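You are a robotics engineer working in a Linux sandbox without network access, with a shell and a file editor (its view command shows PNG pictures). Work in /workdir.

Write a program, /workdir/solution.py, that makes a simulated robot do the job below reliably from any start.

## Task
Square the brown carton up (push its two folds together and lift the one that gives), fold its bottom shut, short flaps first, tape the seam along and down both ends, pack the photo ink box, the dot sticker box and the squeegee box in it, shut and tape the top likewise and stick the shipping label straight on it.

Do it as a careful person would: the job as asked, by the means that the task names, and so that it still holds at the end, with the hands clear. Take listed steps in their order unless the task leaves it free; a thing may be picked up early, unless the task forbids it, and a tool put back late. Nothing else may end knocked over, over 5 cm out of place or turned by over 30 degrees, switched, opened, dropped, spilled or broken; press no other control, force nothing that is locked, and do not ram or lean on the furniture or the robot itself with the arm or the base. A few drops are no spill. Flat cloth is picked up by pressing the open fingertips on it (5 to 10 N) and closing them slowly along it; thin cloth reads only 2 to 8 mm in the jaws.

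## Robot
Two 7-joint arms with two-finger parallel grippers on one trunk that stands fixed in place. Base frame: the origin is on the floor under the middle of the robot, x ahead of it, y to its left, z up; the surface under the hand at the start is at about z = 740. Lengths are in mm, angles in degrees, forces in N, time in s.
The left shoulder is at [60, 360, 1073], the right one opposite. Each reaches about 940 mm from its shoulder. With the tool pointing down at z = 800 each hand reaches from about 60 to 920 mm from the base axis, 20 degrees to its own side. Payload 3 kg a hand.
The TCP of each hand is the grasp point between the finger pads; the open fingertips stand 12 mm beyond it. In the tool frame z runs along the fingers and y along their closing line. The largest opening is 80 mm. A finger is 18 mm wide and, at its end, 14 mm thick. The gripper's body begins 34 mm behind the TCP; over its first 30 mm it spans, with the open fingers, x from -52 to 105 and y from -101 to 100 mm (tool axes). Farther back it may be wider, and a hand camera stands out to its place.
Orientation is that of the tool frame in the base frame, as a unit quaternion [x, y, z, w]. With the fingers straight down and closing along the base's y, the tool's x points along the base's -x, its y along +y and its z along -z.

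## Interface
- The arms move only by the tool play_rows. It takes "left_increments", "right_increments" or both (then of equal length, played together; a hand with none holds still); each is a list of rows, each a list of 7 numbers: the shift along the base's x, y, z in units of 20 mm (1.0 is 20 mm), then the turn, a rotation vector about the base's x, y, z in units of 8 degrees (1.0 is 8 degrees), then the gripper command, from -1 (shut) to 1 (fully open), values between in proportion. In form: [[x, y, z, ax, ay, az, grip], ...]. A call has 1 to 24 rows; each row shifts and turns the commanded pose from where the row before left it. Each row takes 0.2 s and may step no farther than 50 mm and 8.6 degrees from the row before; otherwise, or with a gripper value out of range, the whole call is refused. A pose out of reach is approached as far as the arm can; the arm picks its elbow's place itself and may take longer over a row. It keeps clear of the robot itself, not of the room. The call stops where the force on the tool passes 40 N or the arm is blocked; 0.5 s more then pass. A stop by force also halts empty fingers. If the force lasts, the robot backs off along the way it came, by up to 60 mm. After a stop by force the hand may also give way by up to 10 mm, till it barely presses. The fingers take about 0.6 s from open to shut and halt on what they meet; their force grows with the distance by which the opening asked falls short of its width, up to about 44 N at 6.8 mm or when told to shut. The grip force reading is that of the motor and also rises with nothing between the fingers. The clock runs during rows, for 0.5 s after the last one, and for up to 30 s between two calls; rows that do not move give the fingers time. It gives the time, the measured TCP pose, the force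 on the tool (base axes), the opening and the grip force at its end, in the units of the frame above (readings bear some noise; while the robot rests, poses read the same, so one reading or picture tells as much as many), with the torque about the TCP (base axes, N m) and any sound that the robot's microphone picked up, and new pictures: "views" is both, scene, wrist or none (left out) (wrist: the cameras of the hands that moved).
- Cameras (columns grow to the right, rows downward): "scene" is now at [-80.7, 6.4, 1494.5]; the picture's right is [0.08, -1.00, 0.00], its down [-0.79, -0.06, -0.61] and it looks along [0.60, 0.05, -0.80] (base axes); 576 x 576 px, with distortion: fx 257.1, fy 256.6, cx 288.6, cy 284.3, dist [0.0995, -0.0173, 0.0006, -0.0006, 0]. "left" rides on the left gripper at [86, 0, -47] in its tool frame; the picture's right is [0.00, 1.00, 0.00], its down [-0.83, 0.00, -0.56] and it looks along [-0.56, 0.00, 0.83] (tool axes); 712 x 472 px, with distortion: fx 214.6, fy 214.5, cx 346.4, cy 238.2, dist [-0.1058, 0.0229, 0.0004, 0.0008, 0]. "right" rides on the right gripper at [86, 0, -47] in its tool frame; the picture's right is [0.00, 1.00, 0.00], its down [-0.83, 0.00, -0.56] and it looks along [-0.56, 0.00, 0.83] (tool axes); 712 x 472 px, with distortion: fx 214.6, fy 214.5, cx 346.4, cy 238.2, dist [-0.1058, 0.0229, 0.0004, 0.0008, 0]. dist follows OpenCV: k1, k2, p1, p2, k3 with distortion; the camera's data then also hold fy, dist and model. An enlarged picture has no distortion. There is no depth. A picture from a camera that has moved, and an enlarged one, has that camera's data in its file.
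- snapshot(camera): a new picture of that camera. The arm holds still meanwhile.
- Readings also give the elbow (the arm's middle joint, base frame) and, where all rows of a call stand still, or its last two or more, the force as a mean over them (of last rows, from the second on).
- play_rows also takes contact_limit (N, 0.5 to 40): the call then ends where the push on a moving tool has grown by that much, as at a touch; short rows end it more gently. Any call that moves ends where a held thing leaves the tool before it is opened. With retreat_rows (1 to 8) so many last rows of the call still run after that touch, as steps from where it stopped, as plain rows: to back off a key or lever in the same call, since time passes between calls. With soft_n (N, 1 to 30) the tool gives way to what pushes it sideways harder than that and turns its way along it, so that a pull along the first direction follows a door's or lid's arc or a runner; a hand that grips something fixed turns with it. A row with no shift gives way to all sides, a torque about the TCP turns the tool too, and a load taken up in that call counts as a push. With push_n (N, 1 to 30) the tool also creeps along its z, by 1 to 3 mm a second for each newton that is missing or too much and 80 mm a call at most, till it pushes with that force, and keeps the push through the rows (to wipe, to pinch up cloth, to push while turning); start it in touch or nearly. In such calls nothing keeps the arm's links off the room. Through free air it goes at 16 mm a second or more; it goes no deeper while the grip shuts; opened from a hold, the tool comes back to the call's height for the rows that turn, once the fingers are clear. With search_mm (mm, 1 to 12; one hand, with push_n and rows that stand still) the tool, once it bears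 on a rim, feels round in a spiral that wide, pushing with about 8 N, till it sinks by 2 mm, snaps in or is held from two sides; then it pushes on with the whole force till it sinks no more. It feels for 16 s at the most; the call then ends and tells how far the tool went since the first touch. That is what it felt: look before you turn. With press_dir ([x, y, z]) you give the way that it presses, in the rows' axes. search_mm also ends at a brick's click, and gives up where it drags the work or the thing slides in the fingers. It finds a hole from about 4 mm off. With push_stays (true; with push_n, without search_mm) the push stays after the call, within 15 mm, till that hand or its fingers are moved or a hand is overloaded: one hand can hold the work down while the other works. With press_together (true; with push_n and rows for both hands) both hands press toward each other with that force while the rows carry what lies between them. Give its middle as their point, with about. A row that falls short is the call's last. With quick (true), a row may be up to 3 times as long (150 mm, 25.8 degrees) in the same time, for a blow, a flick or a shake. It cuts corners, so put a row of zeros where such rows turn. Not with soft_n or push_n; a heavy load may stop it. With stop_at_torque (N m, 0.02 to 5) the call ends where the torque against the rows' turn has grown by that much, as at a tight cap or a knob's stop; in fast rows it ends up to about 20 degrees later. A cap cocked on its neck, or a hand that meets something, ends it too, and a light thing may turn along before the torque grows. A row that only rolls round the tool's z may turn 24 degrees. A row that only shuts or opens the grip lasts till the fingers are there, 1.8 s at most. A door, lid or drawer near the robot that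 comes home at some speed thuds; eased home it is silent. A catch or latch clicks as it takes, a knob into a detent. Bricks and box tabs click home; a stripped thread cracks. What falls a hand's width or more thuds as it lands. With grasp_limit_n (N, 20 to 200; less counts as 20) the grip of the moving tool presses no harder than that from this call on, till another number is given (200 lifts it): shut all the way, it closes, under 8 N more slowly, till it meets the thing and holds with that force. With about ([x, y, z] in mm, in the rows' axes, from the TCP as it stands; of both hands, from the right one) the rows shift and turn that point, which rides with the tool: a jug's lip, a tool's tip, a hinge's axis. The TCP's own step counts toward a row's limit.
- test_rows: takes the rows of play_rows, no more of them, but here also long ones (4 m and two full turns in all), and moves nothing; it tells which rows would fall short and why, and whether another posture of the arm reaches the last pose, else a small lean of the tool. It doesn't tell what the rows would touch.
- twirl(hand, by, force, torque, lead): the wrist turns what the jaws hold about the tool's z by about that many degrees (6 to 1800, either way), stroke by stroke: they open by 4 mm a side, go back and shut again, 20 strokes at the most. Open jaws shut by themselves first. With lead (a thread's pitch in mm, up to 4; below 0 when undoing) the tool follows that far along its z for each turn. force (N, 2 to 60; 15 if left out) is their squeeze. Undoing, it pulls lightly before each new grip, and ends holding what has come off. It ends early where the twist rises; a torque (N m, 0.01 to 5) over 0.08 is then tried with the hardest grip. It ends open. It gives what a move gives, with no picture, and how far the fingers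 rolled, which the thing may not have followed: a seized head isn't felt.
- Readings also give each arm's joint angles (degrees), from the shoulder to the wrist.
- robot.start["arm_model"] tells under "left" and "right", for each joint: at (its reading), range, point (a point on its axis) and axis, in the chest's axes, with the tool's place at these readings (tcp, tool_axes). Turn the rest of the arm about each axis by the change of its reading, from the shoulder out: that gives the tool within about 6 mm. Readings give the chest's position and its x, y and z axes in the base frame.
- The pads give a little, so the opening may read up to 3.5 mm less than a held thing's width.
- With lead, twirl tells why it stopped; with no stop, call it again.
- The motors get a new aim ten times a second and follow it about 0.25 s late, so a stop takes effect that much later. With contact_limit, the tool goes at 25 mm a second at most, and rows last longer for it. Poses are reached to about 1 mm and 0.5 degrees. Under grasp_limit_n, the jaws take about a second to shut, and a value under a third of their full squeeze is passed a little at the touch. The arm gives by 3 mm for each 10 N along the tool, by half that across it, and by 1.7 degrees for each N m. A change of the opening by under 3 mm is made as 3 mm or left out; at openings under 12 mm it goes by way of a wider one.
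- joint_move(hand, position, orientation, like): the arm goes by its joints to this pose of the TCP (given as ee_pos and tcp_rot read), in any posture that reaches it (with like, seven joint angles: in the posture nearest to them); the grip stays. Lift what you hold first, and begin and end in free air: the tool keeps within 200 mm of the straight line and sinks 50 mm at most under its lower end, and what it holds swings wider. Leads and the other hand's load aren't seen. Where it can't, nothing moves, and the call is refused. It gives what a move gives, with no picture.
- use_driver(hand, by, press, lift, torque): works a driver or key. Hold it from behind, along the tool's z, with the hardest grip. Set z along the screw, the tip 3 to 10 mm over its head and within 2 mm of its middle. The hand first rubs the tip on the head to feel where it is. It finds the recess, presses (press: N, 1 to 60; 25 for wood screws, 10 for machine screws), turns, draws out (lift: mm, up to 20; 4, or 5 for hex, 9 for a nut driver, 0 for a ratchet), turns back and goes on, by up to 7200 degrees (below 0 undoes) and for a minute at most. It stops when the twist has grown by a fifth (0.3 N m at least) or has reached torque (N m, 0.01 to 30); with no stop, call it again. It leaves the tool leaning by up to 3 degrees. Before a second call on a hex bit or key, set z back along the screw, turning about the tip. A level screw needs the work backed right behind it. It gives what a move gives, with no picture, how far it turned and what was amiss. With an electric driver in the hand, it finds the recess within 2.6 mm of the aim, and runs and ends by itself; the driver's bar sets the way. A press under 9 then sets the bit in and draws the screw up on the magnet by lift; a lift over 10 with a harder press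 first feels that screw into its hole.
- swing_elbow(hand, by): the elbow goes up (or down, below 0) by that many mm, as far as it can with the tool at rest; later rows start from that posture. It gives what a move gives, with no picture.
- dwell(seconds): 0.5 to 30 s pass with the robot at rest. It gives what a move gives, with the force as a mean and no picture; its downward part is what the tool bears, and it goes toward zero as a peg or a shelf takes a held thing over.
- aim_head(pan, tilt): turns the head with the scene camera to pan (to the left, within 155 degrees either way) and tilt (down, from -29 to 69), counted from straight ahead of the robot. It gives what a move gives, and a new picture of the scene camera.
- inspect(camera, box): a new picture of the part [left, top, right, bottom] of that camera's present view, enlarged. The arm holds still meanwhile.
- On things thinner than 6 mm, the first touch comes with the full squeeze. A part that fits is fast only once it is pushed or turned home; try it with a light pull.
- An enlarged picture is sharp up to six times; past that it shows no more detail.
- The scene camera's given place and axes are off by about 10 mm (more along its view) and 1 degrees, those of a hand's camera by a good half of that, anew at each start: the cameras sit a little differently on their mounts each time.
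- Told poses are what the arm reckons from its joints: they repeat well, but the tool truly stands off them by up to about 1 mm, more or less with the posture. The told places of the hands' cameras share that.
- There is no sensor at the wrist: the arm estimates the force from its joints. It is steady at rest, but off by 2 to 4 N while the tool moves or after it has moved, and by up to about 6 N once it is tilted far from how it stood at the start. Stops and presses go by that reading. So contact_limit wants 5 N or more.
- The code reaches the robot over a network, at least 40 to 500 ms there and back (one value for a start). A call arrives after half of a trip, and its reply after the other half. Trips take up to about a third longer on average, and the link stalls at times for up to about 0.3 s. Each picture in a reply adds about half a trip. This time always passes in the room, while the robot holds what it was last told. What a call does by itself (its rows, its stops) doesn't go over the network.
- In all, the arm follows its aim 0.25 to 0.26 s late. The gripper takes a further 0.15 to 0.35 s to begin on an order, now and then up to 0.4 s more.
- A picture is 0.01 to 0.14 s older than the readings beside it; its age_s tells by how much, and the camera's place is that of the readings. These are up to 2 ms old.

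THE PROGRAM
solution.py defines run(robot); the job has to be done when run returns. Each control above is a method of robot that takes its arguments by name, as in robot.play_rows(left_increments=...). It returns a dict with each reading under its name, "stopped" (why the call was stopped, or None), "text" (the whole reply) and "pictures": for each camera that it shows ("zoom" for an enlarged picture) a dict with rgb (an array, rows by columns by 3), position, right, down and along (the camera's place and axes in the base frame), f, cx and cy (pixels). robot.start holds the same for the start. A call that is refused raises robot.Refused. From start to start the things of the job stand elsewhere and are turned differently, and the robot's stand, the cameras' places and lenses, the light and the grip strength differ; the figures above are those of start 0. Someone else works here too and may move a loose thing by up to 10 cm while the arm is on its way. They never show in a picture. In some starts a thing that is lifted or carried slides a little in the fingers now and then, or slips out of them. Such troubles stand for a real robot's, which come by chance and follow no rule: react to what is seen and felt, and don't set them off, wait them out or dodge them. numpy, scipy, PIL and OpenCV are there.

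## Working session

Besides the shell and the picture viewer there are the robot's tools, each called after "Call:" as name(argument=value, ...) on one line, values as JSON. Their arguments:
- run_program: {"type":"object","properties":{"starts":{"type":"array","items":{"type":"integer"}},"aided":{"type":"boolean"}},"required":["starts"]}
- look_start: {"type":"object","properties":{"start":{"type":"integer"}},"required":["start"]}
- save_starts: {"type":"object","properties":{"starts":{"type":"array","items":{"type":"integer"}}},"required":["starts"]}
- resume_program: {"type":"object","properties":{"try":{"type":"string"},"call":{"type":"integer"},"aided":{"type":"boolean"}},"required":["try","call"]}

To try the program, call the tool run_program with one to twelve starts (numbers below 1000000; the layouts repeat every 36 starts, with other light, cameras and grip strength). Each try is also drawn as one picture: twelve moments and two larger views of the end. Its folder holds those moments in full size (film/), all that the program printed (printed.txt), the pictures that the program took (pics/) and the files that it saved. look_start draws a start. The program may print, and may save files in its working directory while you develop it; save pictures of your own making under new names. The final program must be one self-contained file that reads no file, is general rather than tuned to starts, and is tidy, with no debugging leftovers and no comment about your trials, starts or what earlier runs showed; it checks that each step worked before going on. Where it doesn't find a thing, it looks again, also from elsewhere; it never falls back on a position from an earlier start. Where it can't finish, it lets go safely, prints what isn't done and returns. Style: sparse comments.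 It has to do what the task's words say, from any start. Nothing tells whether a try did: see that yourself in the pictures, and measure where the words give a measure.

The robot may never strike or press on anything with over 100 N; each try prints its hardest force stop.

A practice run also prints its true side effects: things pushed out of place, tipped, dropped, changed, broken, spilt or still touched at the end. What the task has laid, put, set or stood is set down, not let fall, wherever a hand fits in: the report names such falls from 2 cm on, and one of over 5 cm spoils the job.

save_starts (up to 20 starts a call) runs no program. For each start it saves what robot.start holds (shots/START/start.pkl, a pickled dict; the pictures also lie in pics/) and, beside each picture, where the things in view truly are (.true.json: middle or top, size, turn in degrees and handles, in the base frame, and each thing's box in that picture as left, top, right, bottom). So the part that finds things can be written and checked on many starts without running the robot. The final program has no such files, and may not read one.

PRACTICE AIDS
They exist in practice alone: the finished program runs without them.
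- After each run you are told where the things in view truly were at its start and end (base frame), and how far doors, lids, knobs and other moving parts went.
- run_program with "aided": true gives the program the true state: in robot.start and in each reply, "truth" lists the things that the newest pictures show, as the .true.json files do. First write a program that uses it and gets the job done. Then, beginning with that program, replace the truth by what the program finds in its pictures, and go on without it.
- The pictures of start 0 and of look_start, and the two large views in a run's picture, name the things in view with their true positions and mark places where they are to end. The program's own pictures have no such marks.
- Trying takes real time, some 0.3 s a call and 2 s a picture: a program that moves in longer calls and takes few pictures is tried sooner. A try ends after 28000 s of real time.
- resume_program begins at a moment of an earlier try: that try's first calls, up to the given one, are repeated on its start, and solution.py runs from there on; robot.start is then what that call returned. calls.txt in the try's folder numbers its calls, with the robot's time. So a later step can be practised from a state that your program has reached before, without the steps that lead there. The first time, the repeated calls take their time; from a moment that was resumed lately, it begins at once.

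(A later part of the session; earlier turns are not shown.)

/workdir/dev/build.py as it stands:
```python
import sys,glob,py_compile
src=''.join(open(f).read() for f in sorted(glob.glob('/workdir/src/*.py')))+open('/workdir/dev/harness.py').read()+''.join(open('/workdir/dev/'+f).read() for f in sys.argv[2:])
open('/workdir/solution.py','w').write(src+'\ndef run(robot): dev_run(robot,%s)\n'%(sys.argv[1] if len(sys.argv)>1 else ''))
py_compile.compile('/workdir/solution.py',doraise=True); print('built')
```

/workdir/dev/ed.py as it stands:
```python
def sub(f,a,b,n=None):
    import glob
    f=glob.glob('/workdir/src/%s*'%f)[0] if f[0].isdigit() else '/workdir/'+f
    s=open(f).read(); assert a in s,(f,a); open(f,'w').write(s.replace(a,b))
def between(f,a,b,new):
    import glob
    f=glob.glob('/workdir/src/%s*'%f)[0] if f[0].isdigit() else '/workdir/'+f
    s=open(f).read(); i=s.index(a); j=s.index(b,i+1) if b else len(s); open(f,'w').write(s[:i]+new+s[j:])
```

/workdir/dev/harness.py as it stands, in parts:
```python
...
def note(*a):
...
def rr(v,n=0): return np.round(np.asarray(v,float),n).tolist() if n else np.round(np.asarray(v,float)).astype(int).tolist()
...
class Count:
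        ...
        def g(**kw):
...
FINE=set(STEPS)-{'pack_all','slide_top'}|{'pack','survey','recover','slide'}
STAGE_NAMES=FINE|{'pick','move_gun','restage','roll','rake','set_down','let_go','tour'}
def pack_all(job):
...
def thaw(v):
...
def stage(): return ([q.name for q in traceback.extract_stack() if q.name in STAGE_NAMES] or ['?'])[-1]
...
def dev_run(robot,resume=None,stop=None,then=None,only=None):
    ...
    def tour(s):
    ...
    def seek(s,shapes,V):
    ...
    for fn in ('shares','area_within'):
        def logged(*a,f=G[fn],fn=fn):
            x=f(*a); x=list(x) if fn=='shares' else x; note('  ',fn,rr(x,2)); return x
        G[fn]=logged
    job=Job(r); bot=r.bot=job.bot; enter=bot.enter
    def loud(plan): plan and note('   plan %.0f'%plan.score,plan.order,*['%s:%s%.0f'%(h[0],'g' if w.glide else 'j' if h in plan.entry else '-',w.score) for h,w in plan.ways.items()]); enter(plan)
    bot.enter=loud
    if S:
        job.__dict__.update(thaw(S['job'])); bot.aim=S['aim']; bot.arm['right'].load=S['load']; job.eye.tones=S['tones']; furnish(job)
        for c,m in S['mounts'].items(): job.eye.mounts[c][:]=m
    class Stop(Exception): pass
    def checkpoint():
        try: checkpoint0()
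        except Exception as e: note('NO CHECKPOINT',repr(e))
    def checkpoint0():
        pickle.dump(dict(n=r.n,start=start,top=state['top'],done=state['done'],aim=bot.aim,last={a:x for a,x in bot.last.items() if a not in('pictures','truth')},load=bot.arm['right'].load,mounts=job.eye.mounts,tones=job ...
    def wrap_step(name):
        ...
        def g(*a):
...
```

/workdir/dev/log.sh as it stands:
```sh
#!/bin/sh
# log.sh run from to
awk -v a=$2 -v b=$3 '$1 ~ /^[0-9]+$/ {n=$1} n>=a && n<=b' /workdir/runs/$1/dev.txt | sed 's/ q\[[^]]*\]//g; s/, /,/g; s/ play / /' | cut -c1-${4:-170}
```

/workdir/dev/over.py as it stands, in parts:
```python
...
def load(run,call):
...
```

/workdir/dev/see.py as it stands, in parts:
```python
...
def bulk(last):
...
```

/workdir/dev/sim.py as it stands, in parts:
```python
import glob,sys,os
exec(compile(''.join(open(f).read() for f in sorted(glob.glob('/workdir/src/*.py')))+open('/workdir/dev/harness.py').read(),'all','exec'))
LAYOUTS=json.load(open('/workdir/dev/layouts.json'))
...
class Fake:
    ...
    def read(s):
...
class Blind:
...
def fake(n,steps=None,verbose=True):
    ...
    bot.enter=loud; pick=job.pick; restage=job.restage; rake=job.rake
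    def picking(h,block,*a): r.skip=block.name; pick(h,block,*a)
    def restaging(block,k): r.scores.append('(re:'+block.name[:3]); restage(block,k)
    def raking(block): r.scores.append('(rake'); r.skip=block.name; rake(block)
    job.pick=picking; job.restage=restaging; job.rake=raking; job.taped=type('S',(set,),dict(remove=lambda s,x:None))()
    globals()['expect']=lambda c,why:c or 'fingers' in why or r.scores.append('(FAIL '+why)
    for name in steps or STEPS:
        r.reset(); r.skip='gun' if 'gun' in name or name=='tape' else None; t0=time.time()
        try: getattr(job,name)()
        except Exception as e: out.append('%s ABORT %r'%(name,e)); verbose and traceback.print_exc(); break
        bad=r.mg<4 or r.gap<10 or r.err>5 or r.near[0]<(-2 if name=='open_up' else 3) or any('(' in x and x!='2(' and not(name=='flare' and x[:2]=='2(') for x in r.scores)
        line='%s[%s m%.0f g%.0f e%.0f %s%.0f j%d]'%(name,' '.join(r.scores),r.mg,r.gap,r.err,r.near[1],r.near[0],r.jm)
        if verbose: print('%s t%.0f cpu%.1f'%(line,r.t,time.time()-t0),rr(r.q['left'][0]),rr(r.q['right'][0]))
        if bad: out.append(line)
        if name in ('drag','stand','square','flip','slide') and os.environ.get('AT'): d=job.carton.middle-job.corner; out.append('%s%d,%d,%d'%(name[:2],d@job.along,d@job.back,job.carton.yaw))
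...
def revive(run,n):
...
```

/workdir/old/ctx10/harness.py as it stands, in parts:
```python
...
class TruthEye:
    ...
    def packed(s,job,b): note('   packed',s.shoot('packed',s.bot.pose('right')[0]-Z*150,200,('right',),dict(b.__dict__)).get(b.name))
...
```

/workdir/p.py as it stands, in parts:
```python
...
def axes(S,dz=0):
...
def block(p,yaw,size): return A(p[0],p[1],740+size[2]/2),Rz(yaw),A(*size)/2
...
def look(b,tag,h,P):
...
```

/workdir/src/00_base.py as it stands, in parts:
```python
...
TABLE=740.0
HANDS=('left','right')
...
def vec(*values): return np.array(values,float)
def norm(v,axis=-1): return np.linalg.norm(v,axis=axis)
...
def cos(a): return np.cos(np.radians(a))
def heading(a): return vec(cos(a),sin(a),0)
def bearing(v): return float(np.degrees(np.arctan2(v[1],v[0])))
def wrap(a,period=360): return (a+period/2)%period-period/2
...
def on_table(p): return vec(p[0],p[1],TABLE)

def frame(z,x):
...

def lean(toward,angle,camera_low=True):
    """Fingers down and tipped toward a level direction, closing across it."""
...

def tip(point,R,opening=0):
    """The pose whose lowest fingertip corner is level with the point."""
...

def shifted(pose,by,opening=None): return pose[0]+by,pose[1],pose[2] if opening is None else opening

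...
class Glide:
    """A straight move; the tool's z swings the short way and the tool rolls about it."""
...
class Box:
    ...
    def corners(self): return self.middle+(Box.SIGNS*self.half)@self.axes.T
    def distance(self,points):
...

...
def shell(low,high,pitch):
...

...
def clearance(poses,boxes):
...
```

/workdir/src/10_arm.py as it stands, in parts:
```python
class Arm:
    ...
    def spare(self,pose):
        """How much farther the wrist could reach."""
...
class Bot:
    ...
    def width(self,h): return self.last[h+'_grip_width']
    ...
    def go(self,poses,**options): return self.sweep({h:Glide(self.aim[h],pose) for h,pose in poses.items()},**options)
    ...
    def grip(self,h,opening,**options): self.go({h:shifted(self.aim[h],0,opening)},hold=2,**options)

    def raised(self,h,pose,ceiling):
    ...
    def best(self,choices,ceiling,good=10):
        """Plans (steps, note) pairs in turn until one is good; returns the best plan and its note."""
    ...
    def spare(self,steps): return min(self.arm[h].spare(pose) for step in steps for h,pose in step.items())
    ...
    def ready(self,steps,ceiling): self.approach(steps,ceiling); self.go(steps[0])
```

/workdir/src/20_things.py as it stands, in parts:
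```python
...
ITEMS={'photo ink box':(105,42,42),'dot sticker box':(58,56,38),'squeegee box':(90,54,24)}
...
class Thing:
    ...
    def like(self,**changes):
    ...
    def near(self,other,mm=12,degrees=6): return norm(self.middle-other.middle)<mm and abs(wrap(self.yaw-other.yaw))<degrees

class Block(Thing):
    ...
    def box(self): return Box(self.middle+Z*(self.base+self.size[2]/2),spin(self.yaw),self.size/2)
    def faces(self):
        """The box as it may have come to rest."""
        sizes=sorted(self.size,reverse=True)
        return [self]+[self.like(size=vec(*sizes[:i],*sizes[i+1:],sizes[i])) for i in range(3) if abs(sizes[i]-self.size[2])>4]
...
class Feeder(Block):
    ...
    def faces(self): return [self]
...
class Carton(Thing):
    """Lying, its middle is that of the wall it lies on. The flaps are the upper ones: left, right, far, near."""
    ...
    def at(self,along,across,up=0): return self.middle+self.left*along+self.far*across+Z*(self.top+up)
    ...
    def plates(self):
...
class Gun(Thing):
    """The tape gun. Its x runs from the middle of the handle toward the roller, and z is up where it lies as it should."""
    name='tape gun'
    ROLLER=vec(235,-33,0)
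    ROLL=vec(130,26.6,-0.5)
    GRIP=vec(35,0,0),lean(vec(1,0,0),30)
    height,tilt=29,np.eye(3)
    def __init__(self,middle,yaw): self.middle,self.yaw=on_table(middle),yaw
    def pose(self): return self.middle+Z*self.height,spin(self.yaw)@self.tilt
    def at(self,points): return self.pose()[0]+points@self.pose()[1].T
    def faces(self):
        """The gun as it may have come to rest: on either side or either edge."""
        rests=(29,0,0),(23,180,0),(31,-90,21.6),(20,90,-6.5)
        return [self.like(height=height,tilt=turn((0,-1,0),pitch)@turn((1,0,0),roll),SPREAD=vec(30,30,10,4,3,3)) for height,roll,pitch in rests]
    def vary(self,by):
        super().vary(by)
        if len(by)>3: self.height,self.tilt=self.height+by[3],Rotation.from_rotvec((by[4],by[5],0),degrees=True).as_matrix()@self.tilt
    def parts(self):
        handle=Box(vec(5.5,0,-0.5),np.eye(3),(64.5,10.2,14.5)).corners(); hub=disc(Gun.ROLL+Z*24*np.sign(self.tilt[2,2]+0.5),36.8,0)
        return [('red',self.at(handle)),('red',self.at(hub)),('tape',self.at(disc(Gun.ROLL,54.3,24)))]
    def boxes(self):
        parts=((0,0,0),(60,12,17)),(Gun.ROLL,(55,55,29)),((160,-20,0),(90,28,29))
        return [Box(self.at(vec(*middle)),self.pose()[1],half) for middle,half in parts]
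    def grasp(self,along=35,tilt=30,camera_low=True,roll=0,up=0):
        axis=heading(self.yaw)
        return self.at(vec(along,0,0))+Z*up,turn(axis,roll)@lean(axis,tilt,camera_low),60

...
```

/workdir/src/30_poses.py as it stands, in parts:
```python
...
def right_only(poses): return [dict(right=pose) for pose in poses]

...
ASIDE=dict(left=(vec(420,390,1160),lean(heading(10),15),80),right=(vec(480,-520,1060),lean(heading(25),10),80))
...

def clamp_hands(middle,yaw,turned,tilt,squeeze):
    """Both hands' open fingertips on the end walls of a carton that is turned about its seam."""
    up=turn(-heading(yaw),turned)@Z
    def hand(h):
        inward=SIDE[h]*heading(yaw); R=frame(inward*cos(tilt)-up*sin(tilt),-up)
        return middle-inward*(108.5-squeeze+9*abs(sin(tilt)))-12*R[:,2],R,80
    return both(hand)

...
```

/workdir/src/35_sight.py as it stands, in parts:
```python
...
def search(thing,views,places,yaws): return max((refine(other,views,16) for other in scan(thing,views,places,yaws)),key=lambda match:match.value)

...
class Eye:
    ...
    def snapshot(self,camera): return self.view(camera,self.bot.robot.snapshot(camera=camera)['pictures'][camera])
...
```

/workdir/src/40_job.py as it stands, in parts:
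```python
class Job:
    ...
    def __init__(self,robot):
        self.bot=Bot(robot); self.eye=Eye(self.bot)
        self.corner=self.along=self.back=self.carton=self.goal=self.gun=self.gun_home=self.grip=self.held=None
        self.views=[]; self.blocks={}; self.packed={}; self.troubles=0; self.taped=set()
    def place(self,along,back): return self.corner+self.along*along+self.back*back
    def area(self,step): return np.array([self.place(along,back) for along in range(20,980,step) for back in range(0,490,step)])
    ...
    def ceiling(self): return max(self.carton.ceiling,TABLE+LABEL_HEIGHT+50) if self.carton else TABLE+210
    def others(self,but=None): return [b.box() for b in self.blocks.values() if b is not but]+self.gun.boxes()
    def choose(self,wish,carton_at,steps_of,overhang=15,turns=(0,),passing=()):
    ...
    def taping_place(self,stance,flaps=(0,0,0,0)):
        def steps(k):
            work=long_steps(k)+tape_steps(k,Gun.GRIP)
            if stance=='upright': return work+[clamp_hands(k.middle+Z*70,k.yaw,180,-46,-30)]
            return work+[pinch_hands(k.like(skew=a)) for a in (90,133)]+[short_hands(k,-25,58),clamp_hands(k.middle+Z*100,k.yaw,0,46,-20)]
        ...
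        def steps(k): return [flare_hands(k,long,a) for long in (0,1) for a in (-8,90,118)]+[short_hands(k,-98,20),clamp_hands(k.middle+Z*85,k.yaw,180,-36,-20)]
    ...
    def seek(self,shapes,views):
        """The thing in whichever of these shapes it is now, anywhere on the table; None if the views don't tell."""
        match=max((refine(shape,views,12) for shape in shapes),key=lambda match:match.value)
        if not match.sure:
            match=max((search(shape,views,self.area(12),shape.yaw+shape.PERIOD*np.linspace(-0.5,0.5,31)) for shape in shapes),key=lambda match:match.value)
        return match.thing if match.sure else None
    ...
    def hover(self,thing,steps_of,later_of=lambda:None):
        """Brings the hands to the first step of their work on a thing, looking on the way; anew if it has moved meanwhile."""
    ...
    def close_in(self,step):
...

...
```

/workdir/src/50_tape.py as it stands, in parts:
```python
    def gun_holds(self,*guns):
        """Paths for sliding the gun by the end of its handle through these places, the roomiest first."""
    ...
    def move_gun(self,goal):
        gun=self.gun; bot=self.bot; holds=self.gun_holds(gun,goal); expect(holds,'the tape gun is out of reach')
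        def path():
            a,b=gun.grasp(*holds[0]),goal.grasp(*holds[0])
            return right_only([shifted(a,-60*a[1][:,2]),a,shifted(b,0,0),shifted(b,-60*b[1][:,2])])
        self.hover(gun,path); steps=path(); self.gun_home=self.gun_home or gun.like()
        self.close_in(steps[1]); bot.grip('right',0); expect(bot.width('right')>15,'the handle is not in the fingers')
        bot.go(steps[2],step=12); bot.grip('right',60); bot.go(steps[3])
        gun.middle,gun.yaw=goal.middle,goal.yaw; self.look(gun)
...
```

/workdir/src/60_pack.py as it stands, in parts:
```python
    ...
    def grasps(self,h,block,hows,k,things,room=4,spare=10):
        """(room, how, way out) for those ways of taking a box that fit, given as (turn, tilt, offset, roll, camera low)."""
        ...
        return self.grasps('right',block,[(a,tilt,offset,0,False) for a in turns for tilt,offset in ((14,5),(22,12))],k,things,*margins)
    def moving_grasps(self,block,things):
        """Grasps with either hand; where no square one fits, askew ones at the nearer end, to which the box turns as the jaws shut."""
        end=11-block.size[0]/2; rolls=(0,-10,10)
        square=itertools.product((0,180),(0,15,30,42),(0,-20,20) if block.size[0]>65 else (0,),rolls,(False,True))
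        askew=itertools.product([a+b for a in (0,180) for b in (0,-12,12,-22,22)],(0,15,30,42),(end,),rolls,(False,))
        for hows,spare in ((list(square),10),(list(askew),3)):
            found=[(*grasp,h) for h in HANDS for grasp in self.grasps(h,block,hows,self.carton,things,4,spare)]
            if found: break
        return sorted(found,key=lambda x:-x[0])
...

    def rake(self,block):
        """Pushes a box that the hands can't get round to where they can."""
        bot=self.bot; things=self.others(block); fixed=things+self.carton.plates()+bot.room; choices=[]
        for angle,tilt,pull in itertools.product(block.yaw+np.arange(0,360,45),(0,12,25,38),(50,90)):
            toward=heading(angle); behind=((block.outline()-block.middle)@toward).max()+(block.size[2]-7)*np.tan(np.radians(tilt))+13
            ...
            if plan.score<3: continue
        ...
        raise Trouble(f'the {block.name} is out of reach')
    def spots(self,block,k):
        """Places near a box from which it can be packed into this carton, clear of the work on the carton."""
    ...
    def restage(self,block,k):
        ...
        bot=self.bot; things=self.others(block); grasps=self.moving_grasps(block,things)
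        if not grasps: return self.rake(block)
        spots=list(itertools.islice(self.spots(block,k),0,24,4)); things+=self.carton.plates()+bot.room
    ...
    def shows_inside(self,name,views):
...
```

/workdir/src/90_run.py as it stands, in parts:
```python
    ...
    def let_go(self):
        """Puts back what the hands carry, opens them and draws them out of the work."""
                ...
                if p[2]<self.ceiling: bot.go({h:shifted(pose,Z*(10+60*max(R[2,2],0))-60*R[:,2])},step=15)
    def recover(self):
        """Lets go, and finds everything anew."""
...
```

View /workdir/pics/m.png

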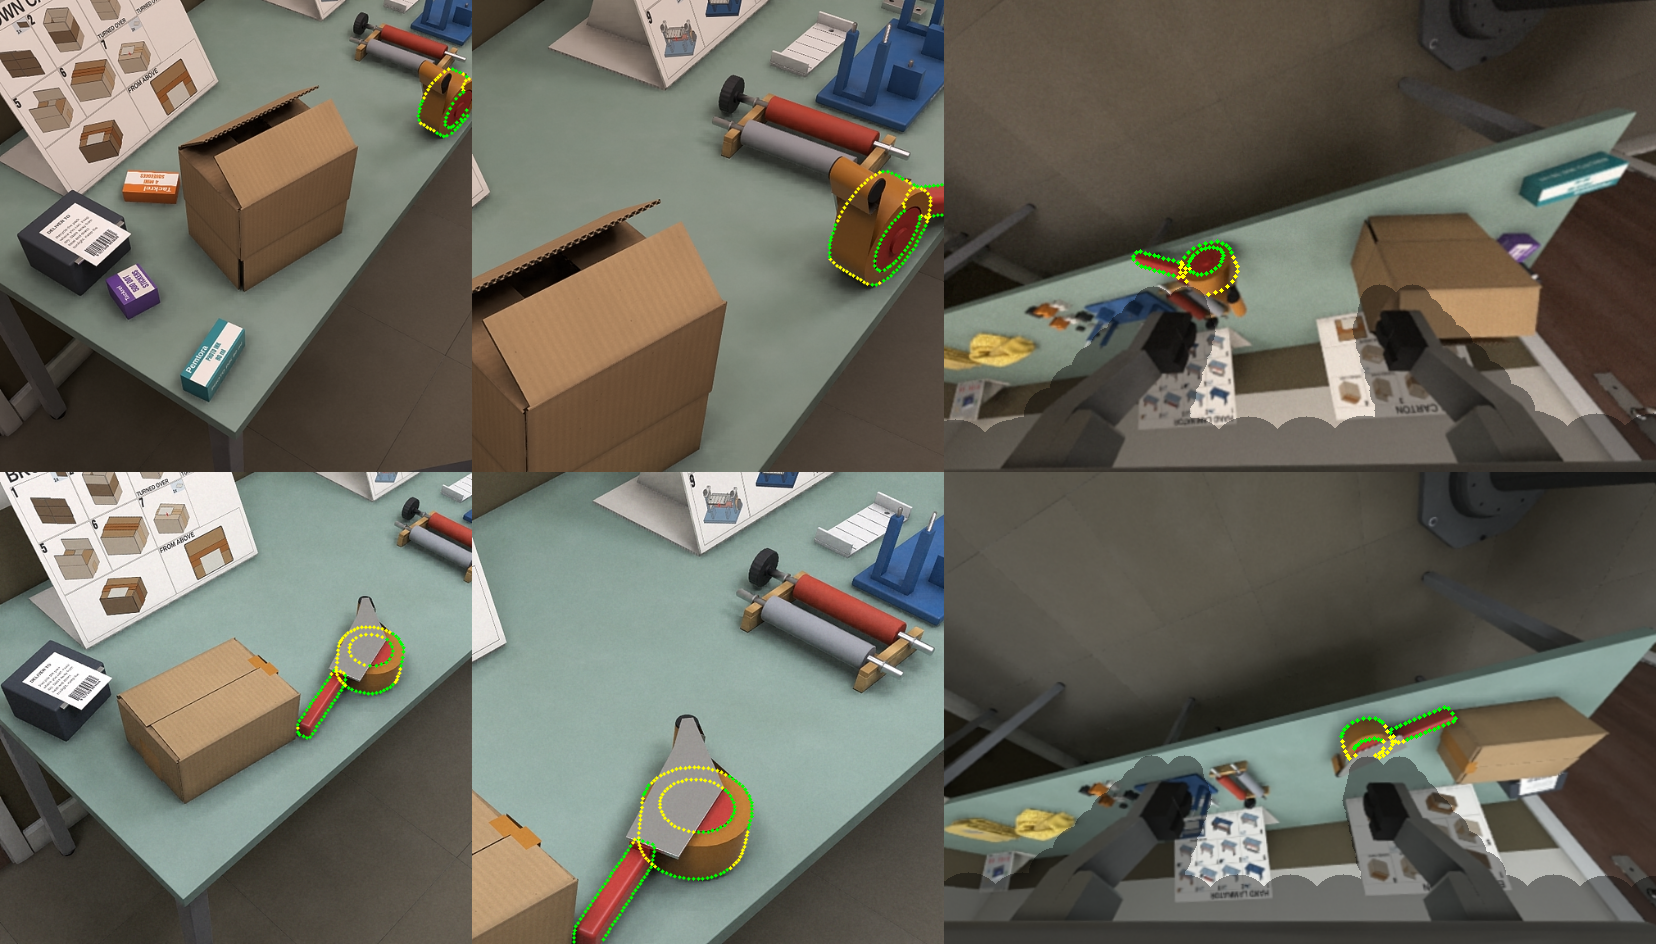

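```bash
cd /workdir && export OMP_NUM_THREADS=1 OPENBLAS_NUM_THREADS=1 && cat > src/55_fallen.py <<'E'

    def laying_place(self,end):
        """Where the gun can be laid when it hangs by that end, as near to its usual place as may be."""
        things=[block.box() for block in self.blocks.values()]+self.carton.plates(); rest=self.gun_rest
        def value(gun):
            poses=lay_gun_poses(gun,end,False); outline=np.vstack([box.corners() for box in gun.boxes()]+[gun.at(end[0])+(poses[0][0]-gun.at(end[0]))*(1,1,0)])
            lacks=[self.bot.spare(right_only(poses+[gun.grasp(-42,25)]))-15,min(box.distance(outline).min() for box in things)-30,
                   770-((outline-self.corner)@self.along).max(),(gun.at(vec(-80 if end[1] else 60,0,0))-self.corner)@self.back]
            return np.minimum(lacks,0).sum()-norm(gun.middle-rest.middle)/20-abs(gun.yaw-rest.yaw)/4
        return max((Gun(self.place(along,back),rest.yaw+angle) for along in range(560,741,30) for back in range(-30,121,30) for angle in (0,20,40)),key=value)
    def lay_gun(self):
        """Lifts a fallen gun by one end, so lightly that it swings down between the jaws, and lays it on its proper side."""
        gun=self.gun; bot=self.bot; things=self.carton.plates()+[block.box() for block in self.blocks.values()]; found=[]
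        def path(end,side,swing,goal):
            R=gun.pose()[1]@lean(heading(end[1]),swing,side); grasp=gun.at(end[0])+Z*5,R,44
            hang=bot.raised('right',(grasp[0],frame(-Z,np.cross(Z,R[:,1])),0),TABLE+370)
            return [shifted(grasp,-70*R[:,2]),grasp,hang]+lay_gun_poses(goal,end,side)
        for end,handicap in zip(Gun.ENDS,(0,8)):
            for how in itertools.product([end],(False,True),range(-45,240,15),[self.laying_place(end)]):
                poses=path(*how)[:2]; reach=bot.spare(right_only(poses)); steep=-poses[1][1][2,2]
                if steep>0.65 and reach>6 and clearance(poses,things)>4: found.append((min(reach,25)+30*steep-handicap,how))
        found.sort(key=lambda x:-x[0])
        plan,how=bot.best(((right_only(path(*how)),how) for _,how in found[:12]),self.ceiling)
        expect(plan,'the tape gun is out of reach')
        self.hover(gun,lambda:right_only(path(*how))); steps=right_only(path(*how))
        self.close_in(steps[1]); bot.go(dict(right=shifted(bot.aim['right'],0,0)),hold=5,grasp_limit_n=20)
        expect(18<bot.width('right')<30,'the tape gun is not in the fingers')
        for step in steps[2:-1]: bot.go(step,step=20,swing=5)
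        bot.go(steps[-1],step=8,contact_limit=8); bot.grip('right',44,grasp_limit_n=200); bot.go(dict(right=shifted(bot.aim['right'],Z*100)))
        self.gun=how[-1]; self.look(self.gun)
    def restore_gun(self):
        """Brings a gun that has slipped out of the fingers back to its usual place."""
        gun,rest=self.gun,self.gun_rest
        if gun.tilt[2,2]<0.98 or abs(wrap(gun.yaw-rest.yaw))>55 or not self.gun_holds(gun,rest): self.lay_gun()
        self.gun=Gun(self.gun.middle,self.gun.yaw)
        if not self.gun.near(rest,40,15): self.move_gun(rest)
E
python3 - <<'E'
exec(open('dev/ed.py').read())
sub('20','''    height,tilt=29''','''    ENDS=(vec(-38,0,0),0),(ROLLER,160)
    height,tilt=29''')
sub('20','on either side or either edge','on either side, or on the edge of its roll')
sub('20',',(31,-90,21.6),(20,90,-6.5)',',(31,-90,21.6)')
sub('30','def clamp_hands','''def lay_gun_poses(gun,end,side):
    """The gun hangs by an end, given as a point and the direction to the other end. The hand tips it so that it won't stand, and draws it out flat."""
    point,toward=gun.at(end[0])+Z*5,heading(gun.yaw+end[1]); first,second,last=(-50,0,-15) if end[1] else (0,45,30)
    arc=[(250,345,first),(250,345,second),(250,290,second),(200,270,second),(140,240,second),(80,190,second),(35,125,second),(8,55,last),(0,15,last),(0,-3,last)]
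    return [(point+toward*x+Z*z,lean(toward,tilt,side),0) for x,z,tilt in arc]

def clamp_hands''')
sub('40','self.gun_home=self.grip','self.gun_home=self.gun_rest=self.grip')
sub('40','''        if not match.sure:
            match=max((search(shape,views,self.area(12),shape.yaw+shape.PERIOD*np.linspace(-0.5,0.5,31)) for shape in shapes),key=lambda match:match.value)''','''        if not match.sure or match.belied>4:
            match=max([match]+[search(shape,views,self.area(12),shape.yaw+shape.PERIOD*np.linspace(-0.5,0.5,31)) for shape in shapes],key=lambda match:match.value)''')
sub('50','''self.hover(gun,path); steps=path(); self.gun_home=self.gun_home or gun.like()
        bot.go(steps[1]); self.close''','''self.hover(gun,path); steps=path(); self.gun_home,self.gun_rest=self.gun_home or gun.like(),gun.like()
        bot.go(steps[1]); self.close''')
between('90','    def recover','    def steps','''    def find_again(self):
        lost={thing.name:thing.faces() for thing in [*self.blocks.values(),self.gun]}; views=[]
        lost[Carton.name]=[self.carton]+[self.goal]*(self.goal not in (None,self.carton))
        things={thing.name:thing for thing in [*self.blocks.values(),self.gun,self.carton]}
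        for more in self.tour():
            views+=more
            for name,shapes in list(lost.items()):
                found=self.seek(shapes,views)
                if found: vars(things[name]).update(vars(found)); del lost[name]
            if not lost: return
        for name in set(lost)&set(ITEMS):
            if self.shows_inside(name,views): del lost[name],self.blocks[name]; self.packed[name]=0
        expect(not lost,'not in view: '+', '.join(lost))
    def recover(self):
        self.let_go()
        if self.carton: self.find_again()
        if self.gun_rest: self.restore_gun()
''')
sub('dev/harness.py',"'let_go','tour'}","'let_go','tour','lay_gun'}")
sub('dev/harness.py',"job.__dict__.update(thaw(S['job'])); bot.aim","job.__dict__.update(thaw(S['job'])); job.gun_rest=job.gun_rest or job.gun_home and job.gun.like(); bot.aim")
E
cat > dev/t3.py <<'E'
LIB=1; exec(open('/workdir/dev/sim.py').read())
expect0=expect
def expect(c,why): return 'fingers' in why or expect0(c,why)
for pose in ((2,(879,-666),121),(1,(590,-117+0),330),(0,(860,-600),137),(1,(860,-600),137),(1,(760,-480),50),(0,(760,-560),200)):
    job,bot=revive('074_start112',199); job.gun_rest=job.gun.like(); g=job.gun.faces()[pose[0]]; g.middle,g.yaw=on_table(pose[1]),pose[2]; job.gun=g
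    if pose[2]==330: g.middle=job.place(520,60); g.yaw=350
    enter=bot.enter
    def loud(p): print('plan',p and round(p.score),end=' '); enter(p)
    bot.enter=loud; t0=time.time(); mg=job.move_gun
    def mv(goal): d=job.gun.middle-job.corner; print('laid',rr([d@job.along,d@job.back,job.gun.yaw]),end=' '); mg(goal)
    job.move_gun=mv
    try: job.restore_gun()
    except Trouble as t: print('TROUBLE',t,end=' ')
    print('mg',round(bot.robot.mg),'err',round(bot.robot.err),'cpu %.0f'%(time.time()-t0))
E
python3 dev/t3.py
```

```text
plan 12 laid [560, 90, 49] plan 19 mg 12 err 0 cpu 4
plan 19 laid [590, 0, 49] plan 20 mg 21 err 0 cpu 5
plan 11 laid [560, 90, 49] plan 19 mg 11 err 0 cpu 6
plan 10 laid [560, 90, 49] plan 19 mg 10 err 0 cpu 8
plan 19 laid [590, 0, 49] plan 20 mg 21 err 0 cpu 5
plan 11 laid [560, 90, 49] plan 19 mg 11 err 0 cpu 10
```

```bash
cd /workdir && cat > dev/x_gun.py <<'E'
def truly(job,tag):
    r=job.bot.robot; r.fresh={}
    for c in ('scene','right'): r.snapshot(camera=c)
    t=r.fresh.get('red tape gun')
    if t: d=vec(*t['centre'])-t['handles'][0]; note('   TRUE',tag,rr(t['handles'][0]),'dir',rr(d),'yaw',t['yaw'],'tilt',t['tilt'])
def f(job):
    bot=job.bot; go=bot.go; G=globals(); poses0=lay_gun_poses; ends=Gun.ENDS
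    def loud(*a,**k):
        x=go(*a,**k)
        if stage()=='lay_gun' and bot.aim['right'][2]==0: truly(job,'')
        return x
    bot.go=loud
    def attempt(tag,fn):
        note('#####',tag)
        try: fn()
        except Trouble as t: note('   FAILED',tag,t); job.let_go()
        truly(job,tag)
    def wrong():
        G['lay_gun_poses']=lambda g,e,s:poses0(g,e,not s); Gun.ENDS=ends[:1]
        try: job.lay_gun()
        finally: G['lay_gun_poses']=poses0; Gun.ENDS=ends
    attempt('edge',job.recover)
    attempt('to B',wrong); attempt('handle B',job.recover)
    attempt('to B',wrong); Gun.ENDS=ends[1:]; attempt('roller B',job.recover)
E
python3 dev/build.py "resume=('074_start112',199),only=f" x_gun.py
```

```text
built
```

Call:
resume_program(try="074_start112", call=199, aided=true)

```text
start 112: the program ran to its end; ended at 401 s after 51 calls; force stops 0; side effects: none; picture: runs/076_start112/film.png
truly, at the start (base frame, mm): brown carton middle [587.0, -132.0, 742.0], turned -54.0 degrees; photo ink box middle [363.0, -42.0, 761.0], turned -38.0 degrees; brown carton inside top [551.0, -158.0, 819.0], turned -54.0 degrees; dot sticker box middle [506.0, 60.0, 759.0], turned 25.0 degrees; squeegee box middle [764.0, 16.0, 752.0], turned 126.0 degrees; shipping label middle [583.0, 117.0, 815.0], turned -45.0 degrees; label feeder middle [602.0, 135.0, 777.0], turned -45.0 degrees; brown carton back bottom flap middle [603.0, -306.0, 751.0], turned to 0.0 degrees (shut 90.0, open 0.0); brown carton front bottom flap middle [515.0, -184.0, 742.0], turned to -0.0 degrees (shut 90.0, open 0.0); brown carton left bottom flap middle [501.0, -158.0, 748.0], turned to 0.0 degrees (shut 90.0, open 0.0); brown carton back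 wall middle [675.0, -254.0, 751.0], turned to 178.0 degrees (shut 90.0, open 0.0); brown carton left wall middle [570.0, -108.0, 748.0], turned to 2.0 degrees (shut 90.0, open 0.0); brown carton left top flap middle [639.0, -58.0, 748.0], turned to 0.0 degrees (shut 90.0, open 0.0); brown carton back top flap middle [747.0, -202.0, 751.0], turned to 0.0 degrees (shut 90.0, open 0.0); brown carton front top flap middle [659.0, -80.0, 742.0], turned to -0.0 degrees (shut 90.0, open 0.0); door lever middle [644.0, 589.0, 1021.0], turned to -0.0 degrees (shut 0.0, open 40.0)
truly, at the end (base frame, mm): brown carton middle [529.0, -207.0, 866.0], turned -64.0 degrees; photo ink box middle [363.0, -42.0, 761.0], turned -38.0 degrees; brown carton inside top [598.0, -174.0, 911.0], turned -64.0 degrees; dot sticker box middle [506.0, 60.0, 759.0], turned 25.0 degrees; squeegee box middle [735.0, 12.0, 752.0], turned 76.0 degrees; shipping label middle [583.0, 117.0, 815.0], turned -45.0 degrees; door lever middle [644.0, 589.0, 1021.0], turned to -0.0 degrees (shut 0.0, open 40.0); brown carton right bottom flap middle [630.0, -238.0, 914.0], turned to 88.7 degrees (shut 90.0, open 0.0); brown carton right wall middle [646.0, -273.0, 866.0], turned to 87.5 degrees (shut 90.0, open 0.0); brown carton front bottom flap middle [556.0, -194.0, 940.0], turned to 53.0 degrees (shut 90.0, open 0.0); brown carton right top flap middle [646.0, -273.0, 782.0], turned to -0.8 degrees (shut 90.0, open 0.0); brown carton back bottom flap middle [642.0, -159.0, 940.0], turned to 53.0 degrees (shut 90.0, open 0.0); brown carton front top flap middle [529.0, -207.0, 778.0], turned to 1.3 degrees (shut 90.0, open 0.0); door middle [440.0, 793.0, 999.0], turned to 0.0 degrees (shut 0.0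, open 100.0); brown carton left bottom flap middle [568.0, -115.0, 914.0], turned to 88.7 degrees (shut 90.0, open 0.0)
truly, parts that move: brown carton back bottom flap turns from 90 (shut) to 0 (open) degrees: 0 at the start, -1.8 to 90.3 on the way, 53 at the end; brown carton front bottom flap turns from 90 (shut) to 0 (open) degrees: -0 at the start, -2.4 to 90.3 on the way, 53 at the end; brown carton left bottom flap turns from 90 (shut) to 0 (open) degrees: 0 at the start, -3.2 to 124 on the way, 88.7 at the end; brown carton back wall turns from 90 (shut) to 0 (open) degrees: 178 at the start, 46.4 to 178 on the way, 92.5 at the end; brown carton left wall turns from 90 (shut) to 0 (open) degrees: 2 at the start, 2 to 133.6 on the way, 87.5 at the end; brown carton left top flap turns from 90 (shut) to 0 (open) degrees: 0 at the start, 0 to 0 on the way, 0 at the end; brown carton back top flap turns from 90 (shut) to 0 (open) degrees: 0 at the start, -0.1 to 2.8 on the way, 0.9 at the end; brown carton front top flap turns from 90 (shut) to 0 (open) degrees: -0 at the start, -0.7 to 2.4 on the way, 1.3 at the end
[220 recover] [236 recover] [246 recover] t 393.2 real 576
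```

```bash
cd /workdir && sh dev/log.sh 076_start112 199 260 150 | grep -v 'tour:\|seek [pdslc]'
```

```text
200 t329 let_go:1328 r[665,-284,1074] e[0.0,0.2,-0.1] F[0,0,-3] M[-0.13,0.07,-0.12] w79.9  
   plan 20 ('left','right') l:g23 r:j25
   seek tape gun ([903,-592,117],'no truth')
   plan 17 ('left','right') l:-23 r:g17
208 t345 lay_gun:1078 r[826,-369,1025] e[-0.1,-0.1,-1.2] F[-1,0,-4] M[0.04,-0.17,-0.07] w43.9  
   look 211 tape gun [897.7,-592.9] yaw115.6 moved [-6,-1] -1 | 129/0 UNSURE err[0.7,5.6] -1.4 tilt0
212 t349 lay_gun:1078 r[826,-369,846] e[0.2,0.1,-0.4] F[0,-2,-2] M[0.09,-0.09,-0.11] w43.9  
   look 215 tape gun [899.2,-591.9] yaw116.0 moved [-4,0] -1 | 23/0 UNSURE err[1.0,3.8] -1.0 tilt0
216 t354 lay_gun:1079 r[827,-368,776] e[-0.1,-0.2,-0.2] F[0,-1,0] M[0.0,-0.09,-0.01] w43.9  
217 t357 lay_gun:1079 r[827,-368,775] e[0.0,-0.0,-0.6] F[-4,-2,-2] M[0.14,-0.41,0.05] w23.9  
   TRUE  [903,-591,769] dir [-57,76,0] yaw 117.0 tilt 0
220 t360 lay_gun:1081 r[811,-368,911] e[22.3,-0.3,-210.6] F[0,-1,-2] M[0.19,-0.05,-0.03] w11.0  stopped in row 8 (right hand): the held thing left the
   TROUBLE 220 recover stopped in row 8 (right hand): the held thing left the tool; the commanded pose is now the measured one
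   FAILED edge stopped in row 8 (right hand): the held thing left the tool; the commanded pose is now the measured one
221 t366 let_go:1321 r[811,-367,770] e[-0.1,0.2,0.5] F[1,0,-1] M[0.05,0.02,-0.26] w0.0  
222 t368 let_go:1323 r[811,-367,770] e[-0.1,0.3,0.3] F[0,0,-2] M[0.02,-0.04,-0.24] w29.9  
223 t370 let_go:1328 r[811,-368,840] e[0.3,-0.1,0.0] F[-2,-3,-1] M[0.22,-0.21,-0.19] w30.1  
   TRUE edge [909,-567,769] dir [-40,87,0] yaw 104.0 tilt 0
##### to B
   FAILED to B the tape gun is out of reach
226 t373 let_go:1328 r[811,-368,910] e[0.6,-0.0,0.4] F[0,-1,-2] M[-0.05,0.04,-0.16] w30.1  
   TRUE to B [909,-567,769] dir [-40,87,0] yaw 104.0 tilt 0
##### handle B
229 t375 let_go:1328 r[811,-369,980] e[0.7,0.1,-0.3] F[-2,-1,-2] M[-0.02,-0.1,-0.19] w30.1  
   plan 18 None l:g23 r:g18
   seek tape gun ([910,-568,105],'no truth')
   TROUBLE 236 recover the tape gun is out of reach
   FAILED handle B the tape gun is out of reach
##### to B
   FAILED to B the tape gun is out of reach
##### roller B
   plan 20 None l:g23 r:g25
   seek tape gun ([910,-568,105],'no truth')
   TROUBLE 246 recover the tape gun is out of reach
   FAILED roller B the tape gun is out of reach
```

View /workdir/runs/076_start112/film.png

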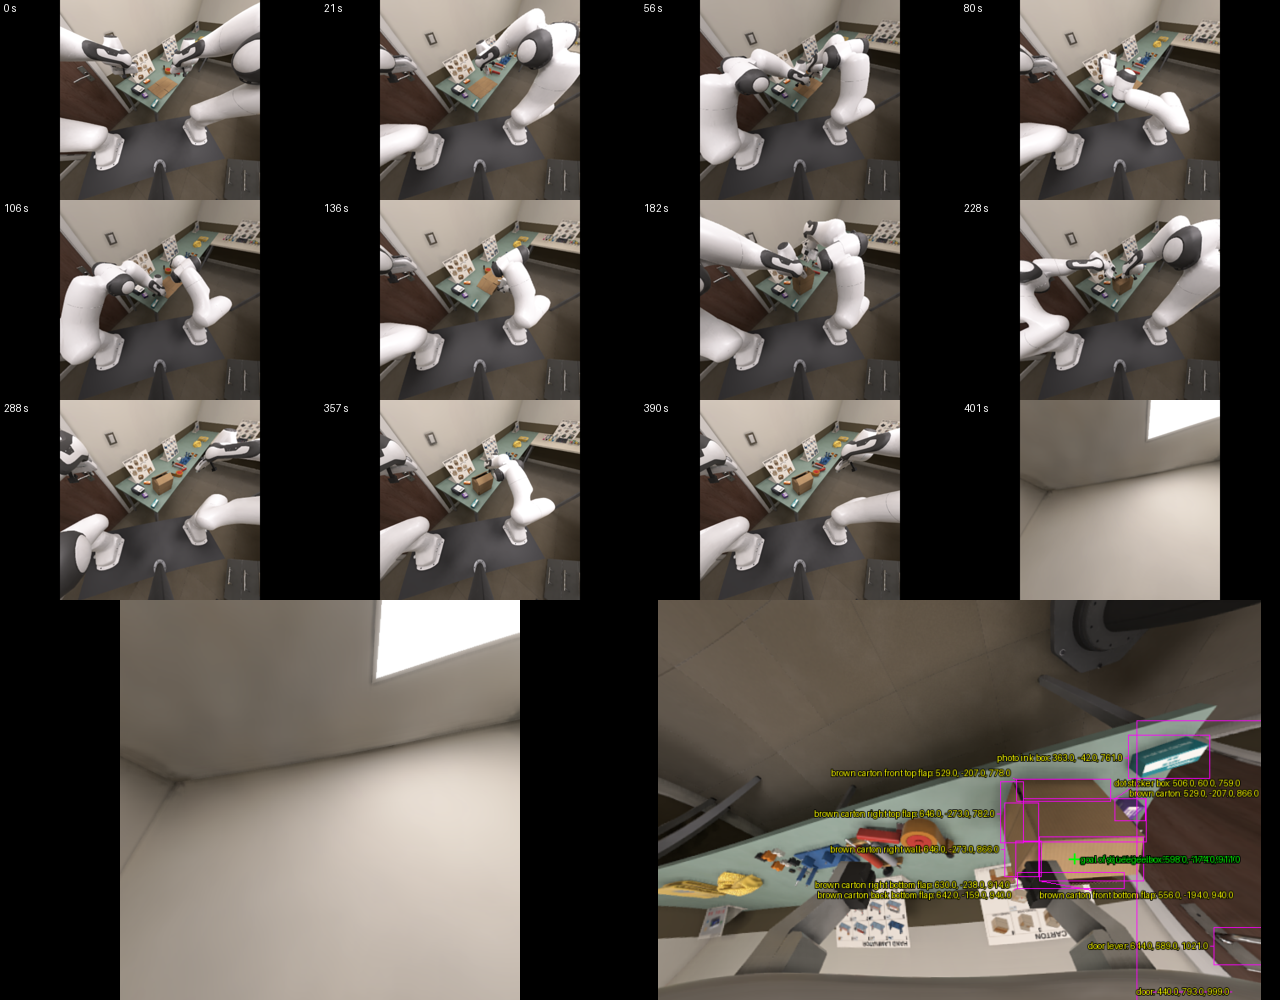

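```bash
cd /workdir && export OMP_NUM_THREADS=1 OPENBLAS_NUM_THREADS=1 && python3 - <<'E'
exec(open('dev/ed.py').read())
sub('20','SPREAD=vec(30,30,10,4,3,3)','SPREAD=vec(30,30,10,1.5,1.5,1.5)')
sub('20','''    def faces(self):
        """The box as''','''    def boxes(self): return [self.box()]
    def faces(self):
        """The box as''')
sub('20','parts=((0,0,0),(60,12,17)),(Gun.ROLL,(55,55,29)),((160,-20,0),(90,28,29))','parts=(Gun.ROLL,(55,55,29)),((0,0,0),(60,12,17)),((160,-20,0),(90,28,29))')
sub('40',"def others(self,but=None): return [b.box() for b in self.blocks.values() if b is not but]+self.gun.boxes()","def others(self,but=None): return [box for thing in (*self.blocks.values(),self.gun) if thing is not but for box in thing.boxes()]")
between('60','    def moving_grasps','    def pick','''    def moving_grasps(self,block,things):
        hows=list(itertools.product((0,180),(0,15,30,42),(0,-20,20) if block.size[0]>65 else (0,),(0,-10,10),(False,True)))
        return sorted([(*grasp,h) for h in HANDS for grasp in self.grasps(h,block,hows,self.carton,things)],key=lambda x:-x[0])
''')
between('60','    def rake','    def spots','''    def pushes(self,thing,target):
        """(merit, hand, poses, shift) for pushing a thing toward a place with shut fingers, on a line through its bulk."""
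        bot=self.bot; own=thing.boxes(); fixed=self.others(thing)+self.carton.plates()+bot.room
        middle=on_table(own[0].middle); top=own[0].corners()[:,2].max()-TABLE; low=max(7,top-30); points=np.vstack([own[0].middle+shell(-own[0].half,own[0].half,20)@own[0].axes.T]+[box.corners() for box in own])
        for angle in range(-90,91,15):
            way=heading(bearing(target-middle)+angle); square=abs(cos(2*(bearing(way)-thing.yaw)))
            length=next((x for x in (70,45) if min(box.distance(points+way*x).min() for box in fixed)>4),None)
            for h,twist,tilt in itertools.product(HANDS,(0,-20,20,-45,45,-70,70),(0,15,30,45)) if length else ():
                toward=heading(bearing(middle-bot.arm[h].points[1])+twist); R=lean(toward,tilt,False)
                def finger(x,z=0): return tip(middle+toward*(top-low)*np.tan(np.radians(tilt))*0.7-way*x+Z*(low+z),R)
                if bot.arm[h].spare(finger(25))<4: continue
                start=next(x for x in range(25,400,3) if clearance([finger(x)],own)>4)
                poses=[finger(start,top+45),finger(start,top+5),finger(start),finger(start-length-4),finger(start-length,top+45)]
                reach=bot.spare([{h:pose} for pose in poses]); gap=clearance(poses,fixed) if reach>3 else 0
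                if gap>3: yield length/3*cos(angle)+min(gap,10)+min(reach,15)/2+8*square-tilt/15,h,poses,way*length
    def rake(self,thing,target):
        bot=self.bot; was=thing.like(); pushes=sorted(self.pushes(thing,target),key=lambda push:-push[0])[::3][:15]
        plan,push=bot.best((([{**ASIDE,h:poses[0]}]+[{h:pose} for pose in poses[1:]],(h,poses,shift)) for _,h,poses,shift in pushes),self.ceiling,4)
        expect(plan,f'the {thing.name} is out of reach'); h,poses,shift=push
        bot.enter(plan); self.look(thing); expect(thing.near(was,6,6),f'the {thing.name} has moved')
        steps=[{h:shifted(pose,thing.middle-was.middle)} for pose in poses]
        bot.go(steps[0]); bot.go(steps[1]); self.close_in(steps[2]); bot.go(steps[3],step=10); bot.go(steps[4],step=20)
        thing.middle=thing.middle+shift; self.look(thing)
''')
sub('60','return self.rake(block)','return self.rake(block,self.place(330,230))')
sub('dev/sim.py',"def raking(block): r.scores.append('(rake'); r.skip=block.name; rake(block)","def raking(block,t): r.skip=block.name; a=block.middle; rake(block,t); r.scores.append('(rake%s'%rr([(block.middle-a)@job.along,(block.middle-a)@job.back]))")
E
time python3 dev/sim.py 4,5,6,9,14,17 1
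```

```text
4 [240, -59] tidy[(re:squ 15 (rake[-58, -39] m16 g80 e0 rtable19 j1]
5 [205, -94] tidy[(re:squ 9 (rake[-67, -19] (re:squ 18 14 m19 g80 e0 llab13 j0]
6 [311, 12] tidy ABORT TypeError('cannot unpack non-iterable NoneType object')
9 [346, -23] tidy ABORT TypeError('cannot unpack non-iterable NoneType object')
14 [276, -23] tidy ABORT TypeError('cannot unpack non-iterable NoneType object')
17 [205, -23] tidy[(re:dot 19 (rake[64, -29] (re:dot 20 20 m30 g80 e0 llab7 j0]
real	0m36.089s
user	0m56.500s
sys	0m0.537s
```

```bash
cd /workdir && ls runs/074_start114/step* | tr '\n' ' ' | sed 's/runs.074_start114.step//g'; grep '^==' runs/074_start114/dev.txt | head -9 | cut -c1-100; python3 - <<'E'
import pickle,numpy as np,glob
for run in ('074_start114','074_start115','074_start120','074_start121','074_start123'):
    S=pickle.load(open(sorted(glob.glob('/workdir/runs/%s/step*'%run))[1],'rb')); J=S['job']; c=J['corner']
    print(run,c.round(),[(b['name'][:3],round((b['middle']-c)@J['along']),round((b['middle']-c)@J['back']),round(b['yaw'])) for b in J['blocks'].values()],round(np.hypot(*(J['gun']['middle'][:2]-(60,-360)))))
E
grep -c 'left the tool' runs/074_*/dev.txt | tr '\n' ' '
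```

```text
018.pkl 032.pkl 058.pkl 077.pkl 093.pkl 110.pkl 121.pkl 148.pkl 181.pkl 208.pkl 216.pkl 222.pkl 239.pkl 267.pkl 297.pkl 327.pkl 356.pkl 367.pkl 381.pkl 407.pkl 423.pkl 447.pkl 455.pkl 461.pkl 514.pkl 534.pkl == survey call 18 real 65 lyi [603.3, -96.2] yaw-44.2 sk2 [0, 0, 0, 0]
== drag call 32 real 105 lyi [623.3, -142.3] yaw-50.9 sk2 [0, 0, 0, 0]
== tidy call 58 real 167 lyi [623.3, -142.3] yaw-50.9 sk2 [0, 0, 0, 0]
== open_up call 77 real 228 lyi [662.5, -201.3] yaw-50.9 sk44 [0, 0, 0, 0]
== stand call 93 real 273 inv [642.6, -157.6] yaw-51.2 sk40 [0, 0, 0, 0]
== square call 110 real 325 inv [653.8, -105.4] yaw-56.6 sk88 [-2, -1, 0, 1]
== fold_short call 121 real 351 inv [655.8, -105.0] yaw-56.6 sk88 [65, 65, 1, 0]
== fold_long call 148 real 425 inv [652.6, -101.3] yaw-54.5 sk88 [90, 90, 90, 90]
== take_gun call 181 real 535 inv [652.6, -101.3] yaw-54.5 sk88 [90, 90, 90, 90]
074_start114 [309.   9. 740.] [('pho', 82, 91, 93), ('dot', 90, 253, 82), ('squ', 387, 399, 75), ('lab', 109, 402, 300)] 875
074_start115 [207. -23. 740.] [('pho', 100, 124, 36), ('dot', 85, 235, 69), ('squ', 372, 410, 86), ('lab', 122, 379, 317)] 772
074_start120 [275. -91. 740.] [('pho', 142, 108, 68), ('dot', 101, 227, 111), ('squ', 303, 407, 137), ('lab', 134, 370, 307)] 848
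074_start121 [206. -93. 740.] [('pho', 90, 118, 156), ('dot', 114, 272, 85), ('squ', 267, 394, 48), ('lab', 111, 404, 328)] 780
074_start123 [207. -24. 740.] [('pho', 110, 112, 148), ('dot', 88, 237, 81), ('squ', 385, 411, 4), ('lab', 116, 444, 315)] 771
runs/074_start111/dev.txt:0 runs/074_start112/dev.txt:2 runs/074_start113/dev.txt:0 runs/074_start114/dev.txt:0 runs/074_start115/dev.txt:0 runs/074_start118/dev.txt:0 runs/074_start119/dev.txt:2 runs/074_start120/dev.txt:0 runs/074_start121/dev.txt:0 runs/074_start123/dev.txt:0 
```

```bash
cd /workdir && grep '^== square' runs/074_start115/dev.txt | cut -c1-60; cat > dev/x_gun.py <<'E'
def truly(job,tag,name='red tape gun'):
    r=job.bot.robot; r.fresh={}
    for c in ('scene','right','left'): r.snapshot(camera=c)
    t=r.fresh.get(name)
    if t and 'gun' in name: d=vec(*t['centre'])-t['handles'][0]; note('   TRUE',tag,rr(t['handles'][0]),'dir',rr(d),'yaw',t['yaw'],'tilt',t['tilt'])
    elif t: note('   TRUE',tag,t['centre'],t['yaw'],t['tilt'])
def f(job):
    bot=job.bot; go=bot.go; G=globals(); poses0=lay_gun_poses; ends=Gun.ENDS; job.gun_rest=job.gun.like()
    def loud(poses,**k):
        if stage()=='lay_gun' and bot.aim['right'][2]==0 and poses['right'][0][2]-bot.aim['right'][0][2]>200:
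            g=Glide(bot.aim['right'],poses['right'])
            for x in (0.25,0.5,0.75): go(dict(right=g.at(x)),**k); truly(job,'lift')
        x=go(poses,**k)
        if stage()=='lay_gun' and bot.aim['right'][2]==0: truly(job,'')
        return x
    bot.go=loud
    def attempt(tag,fn):
        note('#####',tag)
        try: fn()
        except Trouble as t: note('   FAILED',tag,t); job.let_go()
        truly(job,tag)
    def drag(h,thing,name,top,tilt,way,opening):
        p=on_table(thing.boxes()[0].middle)+Z*top; toward=heading(bearing(p-bot.arm[h].points[1])); R=lean(toward,tilt,False)
        def at(x,z): return {h:tip(p+way*x+Z*z,R,opening)}
        truly(job,'before',name); bot.ready([at(0,30),at(40,0)],job.ceiling); bot.go(at(0,2),hold=1); bot.go(at(0,-2),hold=2); bot.go(at(40,-2),step=6,hold=2); bot.go(at(40,60)); truly(job,'after',name); job.look(thing)
    b=job.blocks['photo ink box']
    attempt('drag 0',lambda:drag('left',b,b.name,42,0,-job.back,10)); attempt('drag 45',lambda:drag('left',b,b.name,42,35,job.back,10))
    bot.ready([ASIDE],job.ceiling)
    attempt('drag gun',lambda:drag('right',job.gun,'red tape gun',58,40,-job.back,0))
    def wrong():
        G['lay_gun_poses']=lambda g,e,s:poses0(g,e,not s); Gun.ENDS=ends[:1]
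        try: job.lay_gun()
        finally: G['lay_gun_poses']=poses0; Gun.ENDS=ends
    attempt('to B',wrong); attempt('handle B',job.recover)
    attempt('to B',wrong); Gun.ENDS=ends[1:]; attempt('roller B',job.recover)
E
N=$(grep '^== square' runs/074_start115/dev.txt | head -1 | awk '{print $4}'); python3 dev/build.py "resume=('074_start115',$N),only=f" x_gun.py; echo $N
```

```text
== square call 88 real 280 inv [564.2, -147.8] yaw-64.1 sk88
built
88
```

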